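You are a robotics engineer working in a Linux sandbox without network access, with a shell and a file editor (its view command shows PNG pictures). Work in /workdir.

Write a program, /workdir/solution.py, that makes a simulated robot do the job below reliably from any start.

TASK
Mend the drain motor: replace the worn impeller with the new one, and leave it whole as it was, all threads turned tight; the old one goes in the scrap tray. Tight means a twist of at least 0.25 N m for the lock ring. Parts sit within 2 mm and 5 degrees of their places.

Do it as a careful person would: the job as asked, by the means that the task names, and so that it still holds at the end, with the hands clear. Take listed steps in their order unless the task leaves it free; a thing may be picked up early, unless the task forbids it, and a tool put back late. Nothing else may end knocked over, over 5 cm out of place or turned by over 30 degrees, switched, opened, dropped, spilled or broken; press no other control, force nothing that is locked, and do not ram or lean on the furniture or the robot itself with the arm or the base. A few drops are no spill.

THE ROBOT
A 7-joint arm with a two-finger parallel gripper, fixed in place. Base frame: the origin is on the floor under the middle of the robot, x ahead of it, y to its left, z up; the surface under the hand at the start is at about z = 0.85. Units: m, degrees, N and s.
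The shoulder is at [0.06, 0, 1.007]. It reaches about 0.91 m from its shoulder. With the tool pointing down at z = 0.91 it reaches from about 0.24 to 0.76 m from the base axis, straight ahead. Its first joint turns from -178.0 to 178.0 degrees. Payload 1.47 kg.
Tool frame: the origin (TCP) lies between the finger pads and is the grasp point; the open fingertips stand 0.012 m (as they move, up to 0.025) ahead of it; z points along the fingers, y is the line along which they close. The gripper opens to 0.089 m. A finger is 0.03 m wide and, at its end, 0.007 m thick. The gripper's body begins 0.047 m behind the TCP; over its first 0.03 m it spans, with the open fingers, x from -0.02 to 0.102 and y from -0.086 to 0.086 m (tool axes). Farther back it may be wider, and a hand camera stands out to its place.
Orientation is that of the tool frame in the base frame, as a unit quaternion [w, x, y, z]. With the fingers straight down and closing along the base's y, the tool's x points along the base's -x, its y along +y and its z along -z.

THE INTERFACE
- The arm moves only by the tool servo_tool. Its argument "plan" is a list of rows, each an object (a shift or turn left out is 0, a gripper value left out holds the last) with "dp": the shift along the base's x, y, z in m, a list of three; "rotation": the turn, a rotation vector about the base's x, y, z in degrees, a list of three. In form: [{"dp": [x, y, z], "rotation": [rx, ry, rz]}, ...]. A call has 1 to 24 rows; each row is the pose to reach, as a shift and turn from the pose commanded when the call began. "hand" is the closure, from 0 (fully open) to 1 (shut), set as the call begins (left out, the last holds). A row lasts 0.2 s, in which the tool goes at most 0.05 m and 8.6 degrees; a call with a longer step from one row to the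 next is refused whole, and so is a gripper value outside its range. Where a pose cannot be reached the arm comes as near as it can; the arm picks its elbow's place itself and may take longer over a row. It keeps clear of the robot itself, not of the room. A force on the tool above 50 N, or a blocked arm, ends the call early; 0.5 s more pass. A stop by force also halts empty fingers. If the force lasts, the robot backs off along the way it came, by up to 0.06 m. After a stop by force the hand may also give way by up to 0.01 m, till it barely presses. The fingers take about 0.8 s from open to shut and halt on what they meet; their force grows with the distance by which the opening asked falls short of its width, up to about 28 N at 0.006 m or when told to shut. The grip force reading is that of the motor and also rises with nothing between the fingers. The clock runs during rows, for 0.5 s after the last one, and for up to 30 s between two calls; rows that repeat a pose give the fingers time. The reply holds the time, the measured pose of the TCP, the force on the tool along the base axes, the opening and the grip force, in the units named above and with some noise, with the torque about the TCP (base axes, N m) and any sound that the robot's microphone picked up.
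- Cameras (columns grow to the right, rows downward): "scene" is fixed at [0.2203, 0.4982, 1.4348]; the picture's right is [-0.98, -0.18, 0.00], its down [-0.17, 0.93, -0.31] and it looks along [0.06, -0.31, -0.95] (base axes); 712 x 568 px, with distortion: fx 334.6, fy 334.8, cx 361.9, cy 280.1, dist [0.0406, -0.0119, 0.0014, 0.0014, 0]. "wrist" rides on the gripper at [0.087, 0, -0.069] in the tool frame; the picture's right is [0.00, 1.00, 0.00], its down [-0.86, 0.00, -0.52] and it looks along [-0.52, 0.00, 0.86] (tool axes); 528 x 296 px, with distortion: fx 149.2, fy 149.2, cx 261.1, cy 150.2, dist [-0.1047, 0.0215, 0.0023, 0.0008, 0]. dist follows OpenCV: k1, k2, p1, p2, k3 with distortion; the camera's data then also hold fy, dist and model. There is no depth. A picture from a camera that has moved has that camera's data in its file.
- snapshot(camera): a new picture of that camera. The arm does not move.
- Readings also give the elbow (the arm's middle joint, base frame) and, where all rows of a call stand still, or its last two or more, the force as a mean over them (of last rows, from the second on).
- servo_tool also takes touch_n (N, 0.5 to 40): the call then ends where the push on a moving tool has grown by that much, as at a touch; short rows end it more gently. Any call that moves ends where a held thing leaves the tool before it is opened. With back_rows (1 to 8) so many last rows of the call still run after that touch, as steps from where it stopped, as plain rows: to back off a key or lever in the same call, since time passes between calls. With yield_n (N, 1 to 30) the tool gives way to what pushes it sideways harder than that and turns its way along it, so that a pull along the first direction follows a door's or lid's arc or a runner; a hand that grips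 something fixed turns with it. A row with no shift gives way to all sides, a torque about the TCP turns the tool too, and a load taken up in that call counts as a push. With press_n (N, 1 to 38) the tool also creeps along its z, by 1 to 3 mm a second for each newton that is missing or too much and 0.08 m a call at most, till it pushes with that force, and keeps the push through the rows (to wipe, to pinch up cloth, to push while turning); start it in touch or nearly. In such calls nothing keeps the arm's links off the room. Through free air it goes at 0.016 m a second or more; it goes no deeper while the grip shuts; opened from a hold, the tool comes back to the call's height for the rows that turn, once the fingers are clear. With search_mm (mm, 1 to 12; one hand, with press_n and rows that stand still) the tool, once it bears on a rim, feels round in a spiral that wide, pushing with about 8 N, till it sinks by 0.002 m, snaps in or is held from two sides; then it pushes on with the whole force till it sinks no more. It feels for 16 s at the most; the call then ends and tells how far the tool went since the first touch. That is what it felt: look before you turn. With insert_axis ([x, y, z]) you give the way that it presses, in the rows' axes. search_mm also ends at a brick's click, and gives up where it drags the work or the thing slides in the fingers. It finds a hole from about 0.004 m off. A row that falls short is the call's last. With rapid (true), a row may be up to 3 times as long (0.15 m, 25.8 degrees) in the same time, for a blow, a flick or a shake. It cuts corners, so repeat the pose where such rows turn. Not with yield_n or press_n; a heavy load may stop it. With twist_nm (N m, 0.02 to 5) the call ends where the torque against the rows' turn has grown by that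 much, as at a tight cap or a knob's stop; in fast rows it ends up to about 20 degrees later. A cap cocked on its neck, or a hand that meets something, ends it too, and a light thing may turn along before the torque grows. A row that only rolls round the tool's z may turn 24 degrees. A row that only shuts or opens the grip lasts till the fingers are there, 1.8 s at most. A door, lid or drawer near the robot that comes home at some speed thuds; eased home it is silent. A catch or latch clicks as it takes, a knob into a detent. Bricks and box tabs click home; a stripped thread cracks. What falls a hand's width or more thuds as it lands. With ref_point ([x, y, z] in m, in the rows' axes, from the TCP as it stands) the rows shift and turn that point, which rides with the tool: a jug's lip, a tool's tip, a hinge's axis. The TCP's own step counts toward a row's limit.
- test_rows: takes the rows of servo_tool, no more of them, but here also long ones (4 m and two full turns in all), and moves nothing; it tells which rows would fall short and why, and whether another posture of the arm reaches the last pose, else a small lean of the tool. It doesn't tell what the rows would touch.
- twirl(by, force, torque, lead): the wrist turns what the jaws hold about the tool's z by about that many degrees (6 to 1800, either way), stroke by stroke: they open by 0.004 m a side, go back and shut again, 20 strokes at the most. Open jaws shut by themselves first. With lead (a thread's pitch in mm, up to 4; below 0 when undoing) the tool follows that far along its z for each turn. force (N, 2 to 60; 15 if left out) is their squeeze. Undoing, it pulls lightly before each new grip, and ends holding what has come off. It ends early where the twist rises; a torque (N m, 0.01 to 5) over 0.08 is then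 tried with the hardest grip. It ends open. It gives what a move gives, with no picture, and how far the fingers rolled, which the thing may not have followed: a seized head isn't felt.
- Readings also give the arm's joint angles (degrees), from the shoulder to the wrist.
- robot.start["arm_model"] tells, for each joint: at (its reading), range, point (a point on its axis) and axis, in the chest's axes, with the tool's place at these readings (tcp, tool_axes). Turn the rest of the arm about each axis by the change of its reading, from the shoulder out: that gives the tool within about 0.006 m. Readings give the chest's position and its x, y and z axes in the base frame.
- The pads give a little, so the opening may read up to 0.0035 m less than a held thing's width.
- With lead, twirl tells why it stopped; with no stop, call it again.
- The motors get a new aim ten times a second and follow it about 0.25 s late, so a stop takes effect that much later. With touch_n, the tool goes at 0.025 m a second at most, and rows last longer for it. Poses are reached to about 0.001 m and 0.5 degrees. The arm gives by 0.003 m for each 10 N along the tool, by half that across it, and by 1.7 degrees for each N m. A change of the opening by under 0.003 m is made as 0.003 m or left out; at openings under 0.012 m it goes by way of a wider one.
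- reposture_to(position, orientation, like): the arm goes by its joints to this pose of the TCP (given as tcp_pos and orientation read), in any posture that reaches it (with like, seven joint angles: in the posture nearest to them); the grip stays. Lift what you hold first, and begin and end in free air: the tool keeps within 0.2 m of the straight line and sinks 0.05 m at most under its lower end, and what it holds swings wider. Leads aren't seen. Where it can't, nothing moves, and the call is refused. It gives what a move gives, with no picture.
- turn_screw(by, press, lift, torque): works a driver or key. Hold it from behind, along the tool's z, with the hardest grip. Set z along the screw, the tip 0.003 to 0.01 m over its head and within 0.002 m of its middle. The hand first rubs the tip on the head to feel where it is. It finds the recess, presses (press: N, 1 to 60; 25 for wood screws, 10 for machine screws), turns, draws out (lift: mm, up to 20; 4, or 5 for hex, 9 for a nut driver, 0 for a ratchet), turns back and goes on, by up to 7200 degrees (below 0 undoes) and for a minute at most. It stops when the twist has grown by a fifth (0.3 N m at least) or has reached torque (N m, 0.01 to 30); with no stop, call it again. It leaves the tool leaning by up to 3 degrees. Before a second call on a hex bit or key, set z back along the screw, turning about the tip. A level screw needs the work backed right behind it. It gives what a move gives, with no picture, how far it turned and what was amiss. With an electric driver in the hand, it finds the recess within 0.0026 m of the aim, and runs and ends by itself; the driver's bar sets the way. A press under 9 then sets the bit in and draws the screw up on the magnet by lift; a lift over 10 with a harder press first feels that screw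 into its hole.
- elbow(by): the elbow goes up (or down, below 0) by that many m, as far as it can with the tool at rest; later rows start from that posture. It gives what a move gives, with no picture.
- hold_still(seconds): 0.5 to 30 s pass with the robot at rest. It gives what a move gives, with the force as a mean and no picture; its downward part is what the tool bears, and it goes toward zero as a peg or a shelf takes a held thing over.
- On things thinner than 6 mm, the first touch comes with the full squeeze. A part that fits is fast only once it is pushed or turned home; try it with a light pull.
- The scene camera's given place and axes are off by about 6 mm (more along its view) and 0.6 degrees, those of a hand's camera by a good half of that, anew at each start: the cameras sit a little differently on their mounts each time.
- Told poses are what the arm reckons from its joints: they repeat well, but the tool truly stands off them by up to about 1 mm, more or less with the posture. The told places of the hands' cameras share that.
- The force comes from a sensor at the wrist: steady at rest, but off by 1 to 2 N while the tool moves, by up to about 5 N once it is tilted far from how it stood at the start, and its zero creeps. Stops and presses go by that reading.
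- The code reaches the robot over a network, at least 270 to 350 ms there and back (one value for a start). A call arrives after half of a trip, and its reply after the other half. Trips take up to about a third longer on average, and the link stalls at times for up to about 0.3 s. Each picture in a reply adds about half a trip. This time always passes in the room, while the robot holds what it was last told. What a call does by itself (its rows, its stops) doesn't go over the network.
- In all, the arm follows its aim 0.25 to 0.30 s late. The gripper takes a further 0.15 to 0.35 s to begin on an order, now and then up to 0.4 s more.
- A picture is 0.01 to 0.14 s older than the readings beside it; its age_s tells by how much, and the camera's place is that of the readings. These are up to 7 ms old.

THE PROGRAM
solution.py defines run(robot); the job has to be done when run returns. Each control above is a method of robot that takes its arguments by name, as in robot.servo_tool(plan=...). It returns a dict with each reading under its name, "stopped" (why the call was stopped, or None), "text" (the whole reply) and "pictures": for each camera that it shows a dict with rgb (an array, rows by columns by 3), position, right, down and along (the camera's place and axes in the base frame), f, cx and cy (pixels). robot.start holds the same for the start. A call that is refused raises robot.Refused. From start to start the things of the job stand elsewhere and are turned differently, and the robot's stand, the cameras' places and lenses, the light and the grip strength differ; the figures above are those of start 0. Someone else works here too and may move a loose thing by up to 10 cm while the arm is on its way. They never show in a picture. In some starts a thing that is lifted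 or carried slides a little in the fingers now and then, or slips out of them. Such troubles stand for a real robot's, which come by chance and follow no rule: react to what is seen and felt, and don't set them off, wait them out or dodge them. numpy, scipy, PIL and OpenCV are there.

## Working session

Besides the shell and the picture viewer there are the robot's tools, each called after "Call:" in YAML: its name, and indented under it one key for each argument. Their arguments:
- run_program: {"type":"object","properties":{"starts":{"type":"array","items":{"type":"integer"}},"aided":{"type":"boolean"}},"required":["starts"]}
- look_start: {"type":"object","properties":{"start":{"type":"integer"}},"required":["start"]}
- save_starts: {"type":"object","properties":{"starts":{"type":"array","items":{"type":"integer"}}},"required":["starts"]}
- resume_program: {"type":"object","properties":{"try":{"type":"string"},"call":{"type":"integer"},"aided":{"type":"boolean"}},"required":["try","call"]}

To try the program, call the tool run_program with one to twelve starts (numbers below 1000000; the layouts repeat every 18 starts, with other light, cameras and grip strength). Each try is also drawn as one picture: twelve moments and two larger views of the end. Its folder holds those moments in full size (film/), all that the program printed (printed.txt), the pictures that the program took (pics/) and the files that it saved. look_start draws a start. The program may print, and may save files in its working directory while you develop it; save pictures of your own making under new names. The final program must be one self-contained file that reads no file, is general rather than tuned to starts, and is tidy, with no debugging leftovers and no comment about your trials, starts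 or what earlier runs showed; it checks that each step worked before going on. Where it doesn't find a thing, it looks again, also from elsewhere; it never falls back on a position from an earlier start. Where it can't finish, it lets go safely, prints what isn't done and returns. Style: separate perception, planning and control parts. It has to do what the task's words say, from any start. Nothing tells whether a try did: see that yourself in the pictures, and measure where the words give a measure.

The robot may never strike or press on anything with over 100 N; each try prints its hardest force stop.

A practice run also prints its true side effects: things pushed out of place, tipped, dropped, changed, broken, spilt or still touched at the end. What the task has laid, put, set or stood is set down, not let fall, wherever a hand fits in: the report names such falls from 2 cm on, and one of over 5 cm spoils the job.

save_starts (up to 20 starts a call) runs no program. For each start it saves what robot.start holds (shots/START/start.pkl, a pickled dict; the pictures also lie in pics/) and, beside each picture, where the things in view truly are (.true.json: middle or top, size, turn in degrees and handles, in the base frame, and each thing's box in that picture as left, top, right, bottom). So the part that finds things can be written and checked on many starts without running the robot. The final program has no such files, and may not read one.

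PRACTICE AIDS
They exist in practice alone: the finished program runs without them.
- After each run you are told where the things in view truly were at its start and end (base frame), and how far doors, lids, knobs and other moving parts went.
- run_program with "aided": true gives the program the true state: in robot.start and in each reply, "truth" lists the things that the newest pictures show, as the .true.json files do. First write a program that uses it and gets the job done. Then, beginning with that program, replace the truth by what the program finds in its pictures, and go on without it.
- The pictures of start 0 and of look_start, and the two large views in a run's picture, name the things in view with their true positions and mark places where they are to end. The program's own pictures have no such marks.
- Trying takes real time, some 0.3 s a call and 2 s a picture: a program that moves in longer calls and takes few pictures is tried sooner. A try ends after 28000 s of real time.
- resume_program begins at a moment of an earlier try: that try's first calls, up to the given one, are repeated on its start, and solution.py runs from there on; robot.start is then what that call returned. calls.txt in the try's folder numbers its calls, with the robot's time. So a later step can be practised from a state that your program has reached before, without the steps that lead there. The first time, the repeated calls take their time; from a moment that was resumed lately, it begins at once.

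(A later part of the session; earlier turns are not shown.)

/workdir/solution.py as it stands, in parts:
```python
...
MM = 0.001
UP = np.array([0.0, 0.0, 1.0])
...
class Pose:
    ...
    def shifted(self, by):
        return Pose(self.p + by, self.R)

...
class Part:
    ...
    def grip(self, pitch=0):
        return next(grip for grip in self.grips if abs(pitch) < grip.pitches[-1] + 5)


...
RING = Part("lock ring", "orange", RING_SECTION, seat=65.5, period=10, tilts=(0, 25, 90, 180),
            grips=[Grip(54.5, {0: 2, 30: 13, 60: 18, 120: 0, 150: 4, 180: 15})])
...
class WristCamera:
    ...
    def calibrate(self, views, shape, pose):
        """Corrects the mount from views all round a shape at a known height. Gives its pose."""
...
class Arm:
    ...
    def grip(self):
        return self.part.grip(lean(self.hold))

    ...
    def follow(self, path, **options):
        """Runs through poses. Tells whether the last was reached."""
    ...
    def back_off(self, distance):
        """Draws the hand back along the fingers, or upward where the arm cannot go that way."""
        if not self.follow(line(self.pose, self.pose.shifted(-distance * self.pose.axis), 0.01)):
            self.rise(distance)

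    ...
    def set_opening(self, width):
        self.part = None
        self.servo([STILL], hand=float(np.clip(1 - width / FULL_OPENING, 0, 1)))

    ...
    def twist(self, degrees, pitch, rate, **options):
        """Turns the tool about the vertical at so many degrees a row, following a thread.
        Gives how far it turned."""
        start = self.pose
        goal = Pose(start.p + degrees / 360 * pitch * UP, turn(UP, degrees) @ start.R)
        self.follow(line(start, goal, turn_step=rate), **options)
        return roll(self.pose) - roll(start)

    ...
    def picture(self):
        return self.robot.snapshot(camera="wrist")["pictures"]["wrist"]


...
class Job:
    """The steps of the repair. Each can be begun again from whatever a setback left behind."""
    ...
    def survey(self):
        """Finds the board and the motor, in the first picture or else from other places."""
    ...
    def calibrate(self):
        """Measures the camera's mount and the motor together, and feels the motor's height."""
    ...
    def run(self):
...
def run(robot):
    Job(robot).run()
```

```bash
cd /workdir && sed -n 1200,1346p solution.py && sed -n 1610,1690p solution.py && sed -n 1765,1842p solution.py && tail -32 runs/035_start1006/calls.txt
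```

```text
# Control
# ======================================================================================

FULL_OPENING = 0.089
STILL = {"dp": [0.0, 0.0, 0.0]}


class Slip(Setback):
    """A part has left the fingers."""

    def __init__(self, part, pose):
        super().__init__(f"the {part.name} slipped out of the fingers")
        self.part, self.pose = part, pose


class Arm:
    """Moves the tool, keeping track of the pose last commanded and of what the fingers hold."""

    def __init__(self, robot):
        self.robot, self.reading = robot, robot.start
        self.pose = self.measured
        self.part = self.hold = None

    @property
    def measured(self):
        w, x, y, z = self.reading["orientation"]
        return Pose(self.reading["tcp_pos"], Rotation.from_quat([x, y, z, w]).as_matrix())

    @property
    def opening(self):
        return self.reading["gripper_width"]

    @property
    def grip(self):
        return self.part.grip(lean(self.hold))

    def body(self):
        """Points on the hand and on what it holds, in the tool frame."""
        carried = [self.hold.out(self.part.shape.skin)] if self.part else []
        return np.vstack([hand_points(self.opening)] + carried)

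    def call(self, control, **arguments):
        try:
            self.reading = control(**arguments)
        except self.robot.Refused as refusal:
            self.pose = self.measured
            raise Setback(f"the robot refused a move ({refusal})") from None

    def servo(self, rows, **options):
        """One call of the servo. Tells whether it ran to its end."""
        self.call(self.robot.servo_tool, plan=rows, **options)
        if self.reading["stopped"] or "press_n" in options:
            self.pose = self.measured
        if self.part and (self.opening < self.grip.width - 5 * MM
                          or "left the tool" in (self.reading["stopped"] or "")):
            part, self.part = self.part, None
            raise Slip(part, self.measured @ self.hold)
        return not self.reading["stopped"]

    def follow(self, path, **options):
        """Runs through poses. Tells whether the last was reached."""
        while path:
            leg, path = path[:21], path[21:]
            rows = [{"dp": (pose.p - self.pose.p).tolist(),
                     "rotation": Rotation.from_matrix(pose.R @ self.pose.R.T)
                     .as_rotvec(degrees=True).tolist()} for pose in leg]
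            self.pose = leg[-1]
            if not self.servo(rows + ([] if path else rows[-1:]), **options):
                return False
            if (np.linalg.norm(self.measured.p - self.pose.p) > 8 * MM
                    or self.measured.angle_to(self.pose) > 5):
                self.pose = self.measured
                return False
        return True

    def travel(self, path):
        """Follows a path through free air, and takes half of what it misses by into account."""
        if not self.follow(path):
            raise Setback("the arm did not get where it was sent")
        self.pose = self.pose.halfway_to(self.measured)

    def move(self, goal, step=0.02):
        self.travel(line(self.pose, goal, step))

    def rise(self, height):
        """Goes up as far as it can, and meanwhile toward the middle of the arm's reach."""
        ease = np.clip(0.42 - level_gap(self.pose.p, SHOULDER), -height, height)
        goal = self.pose.shifted(height * UP + ease * heading(azimuth(self.pose.p)))
        self.follow(line(self.pose, goal, step=0.01))

    def back_off(self, distance):
        """Draws the hand back along the fingers, or upward where the arm cannot go that way."""
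        if not self.follow(line(self.pose, self.pose.shifted(-distance * self.pose.axis), 0.01)):
            self.rise(distance)

    def feel(self, goal, newtons):
        """Moves gently toward a goal. Tells whether the tool touched something on the way."""
        self.follow(line(self.pose, goal, step=2.5 * MM), touch_n=newtons)
        return bool(self.reading["stopped"])

    def feel_for_hole(self):
        self.servo([STILL] * 4, press_n=8, search_mm=4)

    def set_opening(self, width):
        self.part = None
        self.servo([STILL], hand=float(np.clip(1 - width / FULL_OPENING, 0, 1)))

    def close_on(self, part, grip):
        self.set_opening(0)
        if abs(self.opening - grip.width) > 3 * MM:
            self.set_opening(grip.opening)
            raise Setback(f"the fingers did not close on the {part.name}")

    def twist(self, degrees, pitch, rate, **options):
        """Turns the tool about the vertical at so many degrees a row, following a thread.
        Gives how far it turned."""
        start = self.pose
        goal = Pose(start.p + degrees / 360 * pitch * UP, turn(UP, degrees) @ start.R)
        self.follow(line(start, goal, turn_step=rate), **options)
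        return roll(self.pose) - roll(start)

    @property
    def torque(self):
        """The clockwise torque that the tool puts on what it grips."""
        return self.reading["ft_torque"][2]

    def unfold(self, goal):
        """Goes to a pose by the joints, into the plain posture with the elbow up."""
        x, y, z, w = Rotation.from_matrix(goal.R).as_quat().tolist()
        posture = [azimuth(goal.p), 5, 0, 90, 0, 85, -180 - roll(goal)]
        self.call(self.robot.reposture_to, position=goal.p.tolist(), orientation=[w, x, y, z],
                  like=posture)
        self.pose = self.measured

    def picture(self):
        return self.robot.snapshot(camera="wrist")["pictures"]["wrist"]


# ======================================================================================
# The job
# ======================================================================================

TRIES = 12
TIGHT = 0.25
LOOKING_OPENING = 0.08


            if least < max(lean(arm.hold) - 30, 50):
                break
        if not best:
            raise Setback("there is no free place on the bench")
        self.set_down(best)

    # The lock ring's thread

    def regrip(self, new_roll, height):
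        """Opens the fingers round the ring, turns back and grips it again."""
        arm, motor = self.arm, self.world.motor
        arm.set_opening(RING.grip().opening)
        tool = tool_down(at_height(motor.p, height), azimuth(motor.p) + new_roll)
        arm.travel(line(arm.pose, tool))
        arm.close_on(RING, RING.grip())

    def ring_is_free(self):
        arm = self.arm
        start = arm.pose
        if not arm.feel(start.shifted(4 * MM * UP), 3):
            return True
        arm.follow([start])
        return False

    def unscrew(self):
        """Undoes the gripped ring stroke by stroke, till a light pull lifts it."""
        arm, world = self.arm, self.world
        first, last = world.stroke()
        turned = 360 * (world.pose_of(RING).p[2] - world.seat(RING).p[2]) / THREAD_PITCH
        while turned < THREAD_TURN + 500:
            if turned > THREAD_TURN - 200 and self.ring_is_free():
                return
            if roll(arm.pose) > first + 30:
                self.regrip(first, arm.pose.p[2])
            if turned < 15:
                turned += arm.twist(15, THREAD_PITCH, 1.5, twist_nm=0.9)
            turned += arm.twist(last - roll(arm.pose), THREAD_PITCH, 7.5, twist_nm=0.6)
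            if arm.reading["stopped"]:
                raise Setback("the lock ring does not turn")
        raise Setback("the lock ring does not come off")

    def run_down(self):
        """Turns the ring, which rests on its thread, down till it bears."""
        arm, home = self.arm, self.world.ring_grip()[2]
        last, first = self.world.stroke()
        self.regrip(first, home + THREAD_LENGTH)
        turned = 0
        while turned < THREAD_TURN + 600:
            if roll(arm.pose) < last + 10:
                self.regrip(first, max(arm.pose.p[2], home + MM))
            near_home = arm.pose.p[2] < home + 3 * MM
            rate, limit = (2.5, 0.15) if near_home else (7.5, 0.25)
            turned -= arm.twist(max(last - roll(arm.pose), -20 * rate), THREAD_PITCH, rate,
                                twist_nm=limit)
            if arm.reading["stopped"] or arm.torque > limit:
                if not near_home:
                    raise Setback("the lock ring binds before it is home")
                return
        raise Setback("the lock ring does not take its thread")

    def tighten(self):
        """Turns the ring on in small steps, bearing down on the motor to keep it in place.
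        The margin over what counts as tight is given up in part if the fingers keep slipping."""
        arm, world = self.arm, self.world
        for grip, margin in enumerate((0.14, 0.14, 0.12, 0.1, 0.07, 0.05)):
            self.regrip(world.stroke()[1] - 4 * grip, world.ring_grip()[2] + 0.5 * MM)
            arm.follow([arm.pose.shifted(-3 * MM * UP)])
            for _ in range(10):
                arm.twist(-2.5 if arm.torque < TIGHT else -1.7, 0, 1.3)
                if arm.torque > TIGHT + margin:
                    return
        raise Setback("the lock ring does not get tight")

    # The steps

    def take_stock(self):
        self.locate_tray()
        self.locate(NEW)

    def set_aside(self, part):
        if not self.world.out_of_the_way(part):
        except Setback:
            world.mounted.remove(part)
            world.loose[part] = world.seat(part)
            raise

    def withdraw(self):
        """Gets the hand empty and takes it clear of the work."""
        arm = self.arm
        if arm.part:
            self.park()
        else:
            arm.set_opening(min(arm.opening + 0.016, FULL_OPENING))
            arm.back_off(0.04)
        try:
            self.go(self.world.rest())
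        except Setback:
            arm.rise(0.12)
        arm.unfold(self.world.rest())

    def recover(self, setback):
        """Clears the hand and takes a fresh look at the motor and at what has been lost."""
        world = self.world
        if isinstance(setback, Slip):
            world.loose[setback.part] = world.under(setback.pose.p)
        self.withdraw()
        self.find_motor_anew()
        if isinstance(setback, Slip):
            self.locate(setback.part)

    def attempt(self, step, *arguments):
        """Does a step, beginning it again after a setback. Tells whether it is done."""
        setback = None
        for _ in range(TRIES):
            try:
                if setback and self.world:
                    self.recover(setback)
                step(*arguments)
                return True
            except (Setback, ValueError, cv2.error) as error:
                setback = error
                print(f"Setback: {error}.")
        return False

    def give_up(self):
        """Leaves what is held on whatever lies under it, if there is no better place."""
        arm = self.arm
        for put_down_here in (False, True):
            try:
                if arm.part and put_down_here:
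                    arm.feel(Pose(at_height(arm.pose.p, BENCH_HEIGHT), arm.pose.R), 3)
                    self.let_go()
                return self.withdraw()
            except Setback as error:
                print(f"Setback: {error}.")

    def run(self):
        steps = [("find the motor", self.survey),
                 ("measure the motor", self.calibrate),
                 ("find the tray and the new impeller", self.take_stock),
                 ("take the lock ring off", self.set_aside, RING),
                 ("take the pump cover off", self.set_aside, COVER),
                 ("put the worn impeller in the tray", self.scrap_worn),
                 ("fit the new impeller", self.fit_on, NEW),
                 ("fit the pump cover", self.fit_on, COVER),
                 ("fit and tighten the lock ring", self.fit_on, RING),
                 ("check that the worn impeller is still in the tray", self.scrap_worn),
                 ("move the hand clear", self.withdraw)]
        for k, (_, *step) in enumerate(steps):
            if not self.attempt(*step):
                if self.world:
                    self.give_up()
                print("Not done: " + "; ".join(entry[0] for entry in steps[k:]) + ".")
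                return
        print("The drain motor is mended.")


def run(robot):
    Job(robot).run()
222 552.8 s servo_tool
223 558.1 s servo_tool
224 563.4 s servo_tool
225 566.1 s servo_tool
226 567.6 s servo_tool
227 572.2 s servo_tool
228 574.2 s servo_tool
229 579.4 s servo_tool
230 581.5 s servo_tool
231 583.2 s servo_tool
232 586.1 s servo_tool
233 588.1 s servo_tool
234 589.4 s servo_tool
235 590.9 s servo_tool
236 592.4 s servo_tool
237 593.8 s servo_tool
238 595.3 s servo_tool
239 597.1 s servo_tool
240 598.8 s servo_tool
241 600.3 s servo_tool
242 602.0 s servo_tool
243 602.4 s snapshot
244 606.5 s servo_tool
245 606.8 s snapshot
246 612.0 s servo_tool
247 612.3 s snapshot
248 616.6 s servo_tool
249 616.9 s snapshot
250 629.5 s servo_tool
251 631.5 s servo_tool
252 636.6 s servo_tool
253 638.5 s reposture_to
```

```bash
cd /workdir && sed -n 1346,1442p solution.py && sed -n 1530,1590p solution.py && sed -n 1060,1084p solution.py; for s in 1007 2003 2007; do tail -1 runs/035_start$s/calls.txt; done
```

```text
class Job:
    """The steps of the repair. Each can be begun again from whatever a setback left behind."""

    def __init__(self, robot):
        self.arm, self.camera = Arm(robot), WristCamera()
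        self.first_picture = robot.start["pictures"]["wrist"]
        self.world = None
        self.doubts = {}

    @property
    def yaw(self):
        return azimuth(self.world.motor.p) + EASY_ROLL

    def doubt(self, matter, amiss):
        """Whether to break off over something that seems amiss. Not twice running: by then it
        has been looked into, and the arm goes on by feel."""
        self.doubts[matter] = amiss and not self.doubts.get(matter)
        return self.doubts[matter]

    # Looking

    def look(self, past_part=True):
        view = self.camera.view(self.arm.picture(), self.arm.measured.p, self.arm.opening)
        if past_part and self.arm.part:
            view.mask((view.tool @ self.arm.hold).out(self.arm.part.shape.skin))
        return view

    def go(self, goal):
        self.arm.travel(self.world.route(self.arm.pose, goal, self.arm.body()))

    def open_to(self, width):
        """Sets the empty fingers' opening from a little higher up, as their tips move in an arc."""
        self.go(self.arm.pose.shifted(0.02 * UP))
        self.arm.set_opening(width)

    def look_round(self, target):
        """Two close views of a place from different sides, or none if it is out of reach."""
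        arm = self.arm
        if not arm.part and arm.opening < LOOKING_OPENING - 5 * MM:
            self.open_to(LOOKING_OPENING)
        views = []
        for tool in sorted(self.world.viewpoints(target, arm.body(), bool(arm.part)),
                           key=lambda tool: abs(roll(tool) - roll(arm.pose))):
            self.go(tool)
            views.append(self.look())
        return views

    def overviews(self, near):
        """Views from high up, first of a place and then of the rest of the board."""
        for tool in self.world.lookouts(near, self.arm.body()):
            self.go(tool)
            yield self.look()

    def survey(self):
        """Finds the board and the motor, in the first picture or else from other places."""
        arm = self.arm
        views = [self.camera.view(self.first_picture, arm.measured.p, arm.opening)]
        for direction in (45, 15, 75, -15, 105, None):
            board = find_board(views[-2:], at_height(arm.pose.p, BENCH_HEIGHT - BOARD.low[2]))
            motor = board and find_motor(views[-1:], board, [WORN, COVER, RING])
            if motor:
                break
            if direction is None:
                raise Setback("the motor is not to be seen")
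            arm.unfold(tool_down(SHOULDER + 0.36 * heading(direction) + 0.16 * UP, direction - 40))
            views.append(self.look())
        self.world = World(board, motor)
        arm.unfold(self.world.rest())

    def calibrate(self):
        """Measures the camera's mount and the motor together, and feels the motor's height."""
        world, arm = self.world, self.arm
        head = head_shape(world.mounted)
        views = [self.look()]
        world.motor = find_motor(views, world.board, world.mounted) or world.motor
        for tool in world.circuit(arm.body()):
            self.go(tool)
            views.append(self.look())
        world.motor = self.camera.calibrate(views, head, world.motor)
        if len(views) < 4 or min(match([view], head, world.motor) for view in views) < 0.4:
            raise Setback("the pictures of the motor do not agree")
        top = world.seat(RING).p + RING.shape.bounds.high[2] * UP
        touch = tool_down(top + finger_reach(0.037) * UP, self.yaw)
        self.go(touch.shifted(0.05 * UP))
        arm.set_opening(0.037)
        if not motor_stands(self.look(), world.motor, world.mounted, 3 * MM):
            raise Setback("the motor has moved")
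        arm.move(touch.shifted(12 * MM * UP))
        if not arm.feel(touch.shifted(-8 * MM * UP), 2):
            raise Setback("the lock ring is not where it was seen")
        rise = (arm.measured.p[2] - touch.p[2]) * UP
        arm.move(touch.shifted(0.05 * UP))
        world.motor = self.camera.calibrate(views, head, world.motor.shifted(rise))
        world.board = find_board(views, world.board.p + rise) or world.board.shifted(rise)
        world.motor = settle_motor(views, turned_motor(views, world.motor), world.mounted)

                arm.feel(tool.shifted(way), 4)
                world.loose[part] = world.loose[part].shifted(0.8 * (arm.pose.p - tool.p))
            arm.back_off(0.04)

    def grip(self, part):
        """Measures a part and closes the fingers on it. Gives its pose in the tool frame."""
        world, arm = self.world, self.arm
        if part not in world.mounted:
            self.locate(part)
        if part in world.mounted:
            self.measure_motor()
        pose = world.pose_of(part)
        threaded = part is RING and world.on_axis(pose)
        tool = world.grasp(part, azimuth(pose.p) + world.stroke()[0] if threaded else self.yaw)
        if not tool:
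            if part in world.loose and not world.on_axis(pose):
                self.push_out(part)
            raise Setback(f"there was no room to grip the {part.name}")
        hold = tool.inverse() @ pose
        grip = part.grip(lean(hold))
        self.open_to(grip.opening)
        self.go(tool.shifted(-APPROACH * tool.axis))
        view = self.look()
        there = (motor_stands(view, world.motor, world.mounted, 1.5 * MM) if part in world.mounted
                 else match([view], part.shape, pose) > 0.25)
        if self.doubt("place", not there):
            raise Setback(f"the {part.name} has moved")
        arm.move(tool.shifted(-0.035 * tool.axis))
        if arm.feel(tool, 5):
            raise Setback(f"the fingers met something beside the {part.name}")
        arm.close_on(part, grip)
        hold.p[[0, 2]] = arm.measured.into(pose.p)[[0, 2]]
        return hold

    def take(self, part):
        """Grips a part and draws it clear. Tells whether it was taken standing and from above."""
        world, arm = self.world, self.arm
        hold, pose = self.grip(part), world.pose_of(part)
        if part is RING and world.on_axis(pose):
            self.unscrew()
        if part in world.mounted:
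            world.mounted.remove(part)
        world.loose.pop(part, None)
        arm.part, arm.hold = part, hold
        start = arm.pose
        rise = max(world.head_top - pose.p[2], 0) if world.on_axis(pose) else 0
        if arm.feel(start.shifted((rise + 8 * MM) * UP), 6):
            arm.feel(start, 4)
            self.let_go()
            raise Setback(f"the {part.name} does not come free")
        return pose.tilt < 4 and lean(start) < 6

    def let_go(self):
        arm = self.arm
        self.world.loose[arm.part] = arm.measured @ arm.hold
        arm.set_opening(arm.grip.opening)
        arm.back_off(0.03)

    def set_down(self, tool):
        """Brings the held part to rest by feel, at about this pose of the tool."""
        arm, part = self.arm, self.arm.part
                    break

    def ring_grip(self):
        """Where the TCP stands when it grips the lock ring in its seat."""
        return self.seat(RING).out(gripping(RING, 0, 0, 0).p)

    def stroke(self):
        """The lowest and highest roll between which the hand can turn on the lock ring."""
        point = self.ring_grip()
        body = hand_points(RING.grip().opening)
        body, best = body[body[:, 2] < -25 * MM], (-24, -24)
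        for high in range(-24, -300, -10):
            low = high + 10
            while low > high - 120 and low > -320 and self.clearance(
                    tool_down(point, azimuth(point) + low - 10).out(body), [RING]) > 8 * MM:
                low -= 10
            if high - low > best[1] - best[0]:
                best = low, high
            if high - low == 120:
                break
        if best[1] - best[0] < 40:
            raise Setback("there is no room to turn the lock ring")
        return best

    def best_tool(self, options, body, skip, least):
257 643.4 s reposture_to
263 659.1 s reposture_to
280 701.6 s reposture_to
```

```bash
cd /workdir && python - <<'EOF'
s=open('dev/final_0725.py').read()
s=s.replace('''def run(robot):
    Job(robot).run()''','''def run(robot):
    job = Job(robot)
    job.first_picture = job.arm.picture()
    job.survey(); job.calibrate()
    job.grip(RING)
    arm = job.arm
    arm.follow([arm.pose.shifted(-3 * MM * UP)])
    log = []
    for _ in range(16):
        arm.twist(1.2, 0, 1.2)
        log.append(round(-arm.torque, 3))
    print("undoing torque per 1.2 deg step:", log)
    print("peak", max(log))
    arm.set_opening(RING.grip().opening)
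    arm.back_off(0.06)''')
open('dev/breakaway.py','w').write(s)
EOF
cp dev/breakaway.py solution.py; tail -18 solution.py
```

```text
        print("The drain motor is mended.")


def run(robot):
    job = Job(robot)
    job.first_picture = job.arm.picture()
    job.survey(); job.calibrate()
    job.grip(RING)
    arm = job.arm
    arm.follow([arm.pose.shifted(-3 * MM * UP)])
    log = []
    for _ in range(16):
        arm.twist(1.2, 0, 1.2)
        log.append(round(-arm.torque, 3))
    print("undoing torque per 1.2 deg step:", log)
    print("peak", max(log))
    arm.set_opening(RING.grip().opening)
    arm.back_off(0.06)
```

Call:
resume_program:
  try: "035_start1006"
  call: 253

```text
start 1006: the program crashed; ended at 639 s after 0 calls; force stops 0; side effects: none; picture: runs/036_start1006/film.png
truly, at the start (base frame, m): drain motor body middle [0.399, 0.344, 0.901], turned -49.0 degrees; new impeller middle [0.526, 0.219, 0.876], turned 27.0 degrees; pump cover middle [0.399, 0.344, 0.952], turned -49.0 degrees; lock ring middle [0.399, 0.344, 0.935], turned -49.0 degrees; scrap top [0.612, 0.156, 0.865], turned -41.0 degrees; scrap tray middle [0.612, 0.156, 0.872], turned -41.0 degrees
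truly, at the end (base frame, m): drain motor body middle [0.399, 0.344, 0.901], turned -49.0 degrees; pump cover middle [0.4, 0.344, 0.952], turned -52.0 degrees; lock ring middle [0.399, 0.344, 0.935], turned 0.0 degrees; worn impeller middle [0.613, 0.154, 0.88], turned -42.0 degrees; scrap top [0.612, 0.156, 0.865], turned -41.0 degrees; drain motor board middle [0.436, 0.307, 0.855], turned -41.0 degrees; leaflet middle [0.506, 0.578, 0.997], turned -45.0 degrees; scrap tray middle [0.612, 0.156, 0.872], turned -41.0 degrees; laundry brush middle [0.198, 0.594, 0.871], turned -35.0 degrees
truly, parts that move: press ram slides from 0 (shut) to 52 (open) mm: -0 at the start, -0 to -0 on the way, -0 at the end; button press lever turns from 0 (shut) to 45 (open) degrees: -0 at the start, -0 to -0 on the way, -0 at the end; ultrasonic timer turns from 0 (shut) to 270 (open) degrees: 0 at the start, 0 to 0 on the way, 0 at the end
Traceback (most recent call last):
  File "solution.py", line 1842, in run
    job = Job(robot)
  File "solution.py", line 1352, in __init__
    self.first_picture = robot.start["pictures"]["wrist"]
                         ~~~~~~~~~~~~~~~~~~~~~~~^^^^^^^^^
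KeyError: 'wrist'
```

```bash
cd /workdir && python - <<'EOF'
s=open('dev/breakaway.py').read()
s=s.replace('''    job = Job(robot)
    job.first_picture = job.arm.picture()
''','''    robot.start["pictures"] = robot.snapshot(camera="wrist")["pictures"]
    job = Job(robot)
''')
open('dev/breakaway.py','w').write(s)
EOF
cp dev/breakaway.py solution.py
```

```text
(no output)
```

Call:
resume_program:
  try: "035_start1006"
  call: 253

```text
start 1006: the program ran to its end; ended at 732 s after 51 calls; force stops 0; side effects: none; picture: runs/037_start1006/film.png
truly, at the start (base frame, m): drain motor body middle [0.399, 0.344, 0.901], turned -49.0 degrees; new impeller middle [0.526, 0.219, 0.876], turned 27.0 degrees; pump cover middle [0.399, 0.344, 0.952], turned -49.0 degrees; lock ring middle [0.399, 0.344, 0.935], turned -49.0 degrees; scrap top [0.612, 0.156, 0.865], turned -41.0 degrees; scrap tray middle [0.612, 0.156, 0.872], turned -41.0 degrees
truly, at the end (base frame, m): drain motor body middle [0.4, 0.344, 0.901], turned -49.0 degrees; pump cover middle [0.4, 0.344, 0.952], turned -51.0 degrees; lock ring middle [0.4, 0.344, 0.936], turned 20.0 degrees; worn impeller middle [0.613, 0.154, 0.88], turned -42.0 degrees; scrap top [0.612, 0.156, 0.865], turned -41.0 degrees; drain motor board middle [0.436, 0.308, 0.855], turned -41.0 degrees; leaflet middle [0.506, 0.578, 0.997], turned -45.0 degrees; scrap tray middle [0.612, 0.156, 0.872], turned -41.0 degrees; laundry brush middle [0.198, 0.594, 0.871], turned -35.0 degrees; press ram middle [0.756, 0.446, 0.998], slid to -0.0 (shut 0.0, open 0.052); button press lever middle [0.774, 0.419, 1.142], turned to -0.0 degrees (shut 0.0, open 45.0)
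truly, parts that move: press ram slides from 0 (shut) to 52 (open) mm: -0 at the start, -0 to -0 on the way, -0 at the end; button press lever turns from 0 (shut) to 45 (open) degrees: -0 at the start, -0 to -0 on the way, -0 at the end
undoing torque per 1.2 deg step: [0.52, 0.3, 0.26, 0.21, 0.15, 0.12, 0.1, 0.08, 0.05, 0.05, 0.05, 0.04, 0.04, 0.04, 0.04, 0.04]
peak 0.52
```

Call:
resume_program:
  try: "035_start2007"
  call: 280

```text
start 2007: the program ran to its end; ended at 795 s after 51 calls; force stops 0; side effects: none; picture: runs/038_start2007/film.png
truly, at the start (base frame, m): drain motor body middle [0.324, 0.372, 0.901], turned -59.0 degrees; new impeller middle [0.289, 0.496, 0.876], turned -131.0 degrees; pump cover middle [0.324, 0.372, 0.952], turned -59.0 degrees; lock ring middle [0.324, 0.372, 0.935], turned -59.0 degrees; scrap top [0.479, 0.235, 0.865], turned -45.0 degrees; button press lever middle [0.597, 0.454, 1.142], turned to -0.0 degrees (shut 0.0, open 45.0); leaflet middle [0.33, 0.613, 0.997], turned -45.0 degrees; drain motor board middle [0.315, 0.4, 0.855], turned -45.0 degrees; press ram middle [0.58, 0.481, 0.998], slid to -0.0 (shut 0.0, open 0.052); scrap tray middle [0.479, 0.235, 0.872], turned -45.0 degrees
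truly, at the end (base frame, m): drain motor body middle [0.325, 0.372, 0.901], turned -59.0 degrees; pump cover middle [0.325, 0.372, 0.952], turned -59.0 degrees; lock ring middle [0.325, 0.372, 0.935], turned 5.0 degrees; worn impeller middle [0.48, 0.233, 0.88], turned -49.0 degrees; drain motor board middle [0.315, 0.4, 0.855], turned -45.0 degrees; leaflet middle [0.33, 0.613, 0.997], turned -45.0 degrees; scrap tray middle [0.479, 0.236, 0.872], turned -45.0 degrees; button press lever middle [0.597, 0.454, 1.142], turned to -0.0 degrees (shut 0.0, open 45.0); laundry brush middle [0.021, 0.629, 0.871], turned -35.0 degrees; ultrasonic timer middle [0.723, 0.277, 0.896], turned to 0.0 degrees (shut 0.0, open 270.0)
truly, parts that move: button press lever turns from 0 (shut) to 45 (open) degrees: -0 at the start, -0 to -0 on the way, -0 at the end; press ram slides from 0 (shut) to 52 (open) mm: -0 at the start, -0 to -0 on the way, -0 at the end; ultrasonic timer turns from 0 (shut) to 270 (open) degrees: 0 at the start, 0 to 0 on the way, 0 at the end; till key 1 slides from 0 (shut) to 3 (open) mm: -0 at the start, -0 to -0 on the way, -0 at the end
undoing torque per 1.2 deg step: [0.28, 0.32, 0.28, 0.16, 0.23, 0.34, 0.47, 0.3, 0.23, 0.21, 0.13, 0.13, 0.09, 0.09, 0.06, 0.07]
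peak 0.47
```

Call:
resume_program:
  try: "035_start2003"
  call: 263

```text
start 2003: the program ran to its end; ended at 748 s after 51 calls; force stops 0; side effects: none; picture: runs/039_start2003/film.png
truly, at the start (base frame, m): drain motor body middle [0.381, 0.421, 0.901], turned -35.0 degrees; new impeller middle [0.433, 0.296, 0.876], turned -89.0 degrees; pump cover middle [0.381, 0.421, 0.952], turned -35.0 degrees; lock ring middle [0.381, 0.421, 0.935], turned -35.0 degrees; worn impeller middle [0.381, 0.421, 0.938], turned -35.0 degrees; scrap top [0.505, 0.193, 0.865], turned -100.0 degrees; scrap tray middle [0.505, 0.193, 0.872], turned -100.0 degrees; drain motor board middle [0.385, 0.4, 0.855], turned -45.0 degrees; button blank middle [0.7, 0.021, 0.859], turned -45.0 degrees; button press lever middle [0.668, 0.454, 1.142], turned to -0.0 degrees (shut 0.0, open 45.0)
truly, at the end (base frame, m): drain motor body middle [0.381, 0.422, 0.901], turned -35.0 degrees; pump cover middle [0.381, 0.422, 0.952], turned -37.0 degrees; lock ring middle [0.381, 0.422, 0.936], turned 21.0 degrees; worn impeller middle [0.506, 0.193, 0.88], turned -40.0 degrees; scrap top [0.505, 0.193, 0.865], turned -100.0 degrees; drain motor board middle [0.385, 0.4, 0.855], turned -45.0 degrees; leaflet middle [0.4, 0.613, 0.997], turned -45.0 degrees; press ram middle [0.65, 0.481, 0.998], slid to -0.0 (shut 0.0, open 0.052); scrap tray middle [0.505, 0.193, 0.872], turned -100.0 degrees; button press lever middle [0.668, 0.454, 1.142], turned to -0.0 degrees (shut 0.0, open 45.0)
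truly, parts that move: button press lever turns from 0 (shut) to 45 (open) degrees: -0 at the start, -0 to -0 on the way, -0 at the end; press ram slides from 0 (shut) to 52 (open) mm: -0 at the start, -0 to -0 on the way, -0 at the end; ultrasonic timer turns from 0 (shut) to 270 (open) degrees: 0 at the start, 0 to 0 on the way, 0 at the end
undoing torque per 1.2 deg step: [0.37, 0.29, 0.25, 0.19, 0.16, 0.12, 0.1, 0.06, 0.03, 0.05, 0.05, 0.06, 0.06, 0.06, 0.06, 0.04]
peak 0.37
```

```bash
cd /workdir && cp dev/final_0725.py solution.py && for d in runs/035_*; do cmp $d/solution.py solution.py || echo DIFF $d; done; echo compared; tail -4 solution.py
```

```text
compared


def run(robot):
    Job(robot).run()
```

Call:
run_program:
  starts: [3016,3017,3018,3019,3020,3021]

```text
start 3016: the program ran to its end; ended at 638 s after 254 calls; force stops 0; side effects: none; picture: runs/040_start3016/film.png
truly, at the start (base frame, m): drain motor body middle [0.306, 0.512, 0.901], turned -48.0 degrees; new impeller middle [0.373, 0.338, 0.876], turned -41.0 degrees; pump cover middle [0.306, 0.512, 0.952], turned -48.0 degrees; lock ring middle [0.306, 0.512, 0.935], turned -48.0 degrees; scrap top [0.536, 0.303, 0.865], turned -46.0 degrees; drain motor board middle [0.374, 0.468, 0.855], turned -46.0 degrees; leaflet middle [0.401, 0.683, 0.997], turned -45.0 degrees; laundry brush middle [0.092, 0.7, 0.871], turned -35.0 degrees
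truly, at the end (base frame, m): drain motor body middle [0.306, 0.512, 0.901], turned -48.0 degrees; pump cover middle [0.305, 0.513, 0.952], turned -48.0 degrees; lock ring middle [0.306, 0.512, 0.935], turned 4.0 degrees; worn impeller middle [0.537, 0.302, 0.88], turned -48.0 degrees; scrap top [0.536, 0.303, 0.865], turned -46.0 degrees; drain motor board middle [0.374, 0.469, 0.855], turned -46.0 degrees; scrap tray middle [0.536, 0.303, 0.872], turned -46.0 degrees; leaflet middle [0.401, 0.683, 0.997], turned -45.0 degrees
truly, parts that move: sealer arm turns from -28 (shut) to 0 (open) degrees: -28 at the start, -28 to -28 on the way, -28 at the end; press ram slides from 0 (shut) to 52 (open) mm: -0 at the start, -0 to -0 on the way, -0 at the end; button press lever turns from 0 (shut) to 45 (open) degrees: -0 at the start, -0 to -0 on the way, -0 at the end; print key slides from 0 (shut) to 3 (open) mm: -0 at the start, -0 to -0 on the way, -0 at the end; ultrasonic timer turns from 0 (shut) to 270 (open) degrees: 0 at the start, 0 to 0 on the way, 0 at the end
The drain motor is mended.

start 3017: the program ran to its end; ended at 1052 s after 389 calls; force stops 0; side effects: none; picture: runs/040_start3017/film.png
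truly, at the start (base frame, m): drain motor body middle [0.405, 0.413, 0.901], turned -41.0 degrees; new impeller middle [0.537, 0.318, 0.876], turned 73.0 degrees; pump cover middle [0.405, 0.413, 0.952], turned -41.0 degrees; lock ring middle [0.405, 0.413, 0.935], turned -41.0 degrees; worn impeller middle [0.405, 0.413, 0.938], turned -41.0 degrees; scrap top [0.489, 0.207, 0.865], turned 171.0 degrees; laundry brush middle [0.162, 0.559, 0.871], turned -35.0 degrees; leaflet middle [0.471, 0.542, 0.997], turned -45.0 degrees
truly, at the end (base frame, m): drain motor body middle [0.405, 0.414, 0.901], turned -41.0 degrees; new impeller middle [0.405, 0.414, 0.938], turned 20.0 degrees; pump cover middle [0.405, 0.414, 0.952], turned -45.0 degrees; lock ring middle [0.405, 0.414, 0.935], turned 36.0 degrees; worn impeller middle [0.492, 0.208, 0.88], turned -42.0 degrees; scrap top [0.489, 0.208, 0.865], turned 171.0 degrees; drain motor board middle [0.456, 0.329, 0.855], turned -45.0 degrees; scrap tray middle [0.489, 0.208, 0.872], turned 171.0 degrees; leaflet middle [0.471, 0.542, 0.997], turned -45.0 degrees; laundry brush middle [0.162, 0.559, 0.871], turned -35.0 degrees
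truly, parts that move: ultrasonic timer turns from 0 (shut) to 270 (open) degrees: 0 at the start, 0 to 0 on the way, 0 at the end; printer switch turns from 0 (shut) to 50 (open) degrees: -0 at the start, -0 to -0 on the way, -0 at the end; button press lever turns from 0 (shut) to 45 (open) degrees: -0 at the start, -0 to -0 on the way, -0 at the end; press ram slides from 0 (shut) to 52 (open) mm: -0 at the start, -0 to -0 on the way, -0 at the end
Setback: the worn impeller slipped out of the fingers.
Setback: the lock ring binds before it is home.
The drain motor is mended.

start 3018: the program ran to its end; ended at 662 s after 264 calls; force stops 0; side effects: none; picture: runs/040_start3018/film.png
truly, at the start (base frame, m): drain motor body middle [0.505, 0.315, 0.901], turned -50.0 degrees; new impeller middle [0.514, 0.166, 0.876], turned 19.0 degrees; pump cover middle [0.505, 0.315, 0.952], turned -50.0 degrees; lock ring middle [0.505, 0.315, 0.935], turned -50.0 degrees; scrap top [0.634, 0.197, 0.865], turned 169.0 degrees; leaflet middle [0.471, 0.542, 0.997], turned -45.0 degrees; drain motor board middle [0.456, 0.329, 0.855], turned -45.0 degrees; sealer arm middle [0.516, 0.621, 1.021], turned to -28.0 degrees (shut -28.0, open 0.0); laundry brush middle [0.163, 0.559, 0.871], turned -35.0 degrees; sealer heat dial middle [0.552, 0.538, 0.886], turned to 0.0 degrees (shut 0.0, open 240.0)
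truly, at the end (base frame, m): drain motor body middle [0.505, 0.316, 0.901], turned -50.0 degrees; pump cover middle [0.506, 0.316, 0.952], turned -51.0 degrees; lock ring middle [0.505, 0.316, 0.935], turned -1.0 degrees; worn impeller middle [0.637, 0.197, 0.88], turned -40.0 degrees; scrap top [0.634, 0.197, 0.865], turned 169.0 degrees; drain motor board middle [0.456, 0.329, 0.855], turned -45.0 degrees; leaflet middle [0.471, 0.542, 0.997], turned -45.0 degrees; scrap tray middle [0.634, 0.197, 0.872], turned 169.0 degrees; button press lever middle [0.738, 0.383, 1.142], turned to -0.0 degrees (shut 0.0, open 45.0); press ram middle [0.721, 0.41, 0.998], slid to -0.0 (shut 0.0, open 0.052); sealer heat dial middle [0.552, 0.538, 0.886], turned to 0.0 degrees (shut 0.0, open 240.0); sealer arm middle [0.516, 0.621, 1.021], turned to -28.0 degrees (shut -28.0, open 0.0)
truly, parts that move: sealer arm turns from -28 (shut) to 0 (open) degrees: -28 at the start, -28 to -28 on the way, -28 at the end; sealer heat dial turns from 0 (shut) to 240 (open) degrees: 0 at the start, 0 to 0 on the way, 0 at the end; button press lever turns from 0 (shut) to 45 (open) degrees: -0 at the start, -0 to -0 on the way, -0 at the end; press ram slides from 0 (shut) to 52 (open) mm: -0 at the start, -0 to -0 on the way, -0 at the end; ultrasonic timer turns from 0 (shut) to 270 (open) degrees: 0 at the start, 0 to 0 on the way, 0 at the end
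The drain motor is mended.

start 3019: the program ran to its end; ended at 1028 s after 389 calls; force stops 0; side effects: none; picture: runs/040_start3019/film.png
truly, at the start (base frame, m): drain motor body middle [0.456, 0.459, 0.901], turned -67.0 degrees; new impeller middle [0.633, 0.357, 0.876], turned 107.0 degrees; pump cover middle [0.456, 0.459, 0.952], turned -67.0 degrees; lock ring middle [0.456, 0.459, 0.935], turned -67.0 degrees; scrap top [0.65, 0.267, 0.865], turned -45.0 degrees; scrap tray middle [0.65, 0.267, 0.872], turned -45.0 degrees
truly, at the end (base frame, m): drain motor body middle [0.457, 0.46, 0.901], turned -67.0 degrees; pump cover middle [0.457, 0.46, 0.952], turned -69.0 degrees; lock ring middle [0.457, 0.46, 0.935], turned 31.0 degrees; worn impeller middle [0.648, 0.271, 0.88], turned -72.0 degrees; scrap top [0.65, 0.268, 0.865], turned -45.0 degrees; drain motor board middle [0.487, 0.433, 0.855], turned -45.0 degrees; scrap tray middle [0.65, 0.268, 0.872], turned -45.0 degrees; leaflet middle [0.506, 0.648, 0.997], turned -45.0 degrees
truly, parts that move: press ram slides from 0 (shut) to 52 (open) mm: -0 at the start, -0 to -0 on the way, -0 at the end; ultrasonic timer turns from 0 (shut) to 270 (open) degrees: 0 at the start, 0 to 0 on the way, 0 at the end; till key 1 slides from 0 (shut) to 3 (open) mm: -0 at the start, -0 to -0 on the way, -0 at the end; button press lever turns from 0 (shut) to 45 (open) degrees: -0 at the start, -0 to -0 on the way, -0 at the end
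Setback: the lock ring binds before it is home.
Setback: the lock ring has slid in the fingers.
The drain motor is mended.

start 3020: the program ran to its end; ended at 750 s after 288 calls; force stops 0; side effects: none; picture: runs/040_start3020/film.png
truly, at the start (base frame, m): drain motor body middle [0.323, 0.345, 0.901], turned -37.0 degrees; new impeller middle [0.471, 0.277, 0.876], turned -120.0 degrees; pump cover middle [0.323, 0.345, 0.952], turned -37.0 degrees; lock ring middle [0.323, 0.345, 0.935], turned -37.0 degrees; scrap top [0.511, 0.188, 0.865], turned 133.0 degrees; drain motor board middle [0.338, 0.354, 0.855], turned -46.0 degrees; leaflet middle [0.365, 0.577, 0.997], turned -45.0 degrees; button press lever middle [0.632, 0.418, 1.142], turned to -0.0 degrees (shut 0.0, open 45.0); press ram middle [0.615, 0.445, 0.998], slid to -0.0 (shut 0.0, open 0.052); sealer arm middle [0.41, 0.657, 1.021], turned to -28.0 degrees (shut -28.0, open 0.0); scrap tray middle [0.511, 0.188, 0.872], turned 133.0 degrees
truly, at the end (base frame, m): drain motor body middle [0.323, 0.345, 0.901], turned -37.0 degrees; pump cover middle [0.323, 0.346, 0.952], turned -39.0 degrees; lock ring middle [0.323, 0.345, 0.935], turned 11.0 degrees; worn impeller middle [0.509, 0.191, 0.88], turned -41.0 degrees; scrap top [0.511, 0.188, 0.865], turned 133.0 degrees; drain motor board middle [0.338, 0.354, 0.855], turned -46.0 degrees; leaflet middle [0.365, 0.577, 0.997], turned -45.0 degrees; scrap tray middle [0.511, 0.188, 0.872], turned 133.0 degrees; button press lever middle [0.632, 0.418, 1.142], turned to -0.0 degrees (shut 0.0, open 45.0); press ram middle [0.615, 0.445, 0.998], slid to -0.0 (shut 0.0, open 0.052); sealer arm middle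 [0.41, 0.657, 1.021], turned to -28.0 degrees (shut -28.0, open 0.0)
truly, parts that move: button press lever turns from 0 (shut) to 45 (open) degrees: -0 at the start, -0 to -0 on the way, -0 at the end; press ram slides from 0 (shut) to 52 (open) mm: -0 at the start, -0 to -0 on the way, -0 at the end; sealer arm turns from -28 (shut) to 0 (open) degrees: -28 at the start, -28 to -28 on the way, -28 at the end; ultrasonic timer turns from 0 (shut) to 270 (open) degrees: 0 at the start, 0 to 0 on the way, 0 at the end; print key slides from 0 (shut) to 3 (open) mm: -0 at the start, -0 to -0 on the way, -0 at the end; till key 4 slides from 0 (shut) to 3 (open) mm: -0 at the start, -0 to -0 on the way, -0 at the end
Setback: the worn impeller slipped out of the fingers.
The drain motor is mended.

start 3021: the program ran to its end; ended at 712 s after 282 calls; force stops 0; side effects: none; picture: runs/040_start3021/film.png
truly, at the start (base frame, m): drain motor body middle [0.468, 0.459, 0.901], turned -37.0 degrees; new impeller middle [0.423, 0.35, 0.871], turned -35.0 degrees; pump cover middle [0.468, 0.459, 0.952], turned -37.0 degrees; lock ring middle [0.468, 0.459, 0.935], turned -37.0 degrees; worn impeller middle [0.468, 0.459, 0.938], turned -37.0 degrees; scrap top [0.655, 0.271, 0.865], turned -45.0 degrees; laundry brush middle [0.198, 0.665, 0.871], turned -35.0 degrees; laundry soap bar middle [0.077, 0.785, 0.867], turned -30.0 degrees; leaflet middle [0.506, 0.648, 0.997], turned -45.0 degrees
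truly, at the end (base frame, m): drain motor body middle [0.468, 0.459, 0.901], turned -37.0 degrees; new impeller middle [0.467, 0.459, 0.938], turned -37.0 degrees; pump cover middle [0.467, 0.459, 0.952], turned -40.0 degrees; lock ring middle [0.468, 0.459, 0.935], turned 15.0 degrees; worn impeller middle [0.657, 0.269, 0.88], turned -33.0 degrees; scrap top [0.655, 0.271, 0.865], turned -45.0 degrees; drain motor board middle [0.491, 0.435, 0.855], turned -45.0 degrees; scrap tray middle [0.655, 0.271, 0.872], turned -45.0 degrees; leaflet middle [0.506, 0.648, 0.997], turned -45.0 degrees
truly, parts that move: sealer arm turns from -28 (shut) to 0 (open) degrees: -28 at the start, -28 to -28 on the way, -28 at the end; press ram slides from 0 (shut) to 52 (open) mm: -0 at the start, -0 to -0 on the way, -0 at the end; button press lever turns from 0 (shut) to 45 (open) degrees: -0 at the start, -0 to -0 on the way, -0 at the end; ultrasonic timer turns from 0 (shut) to 270 (open) degrees: 0 at the start, 0 to 0 on the way, 0 at the end
The drain motor is mended.
```

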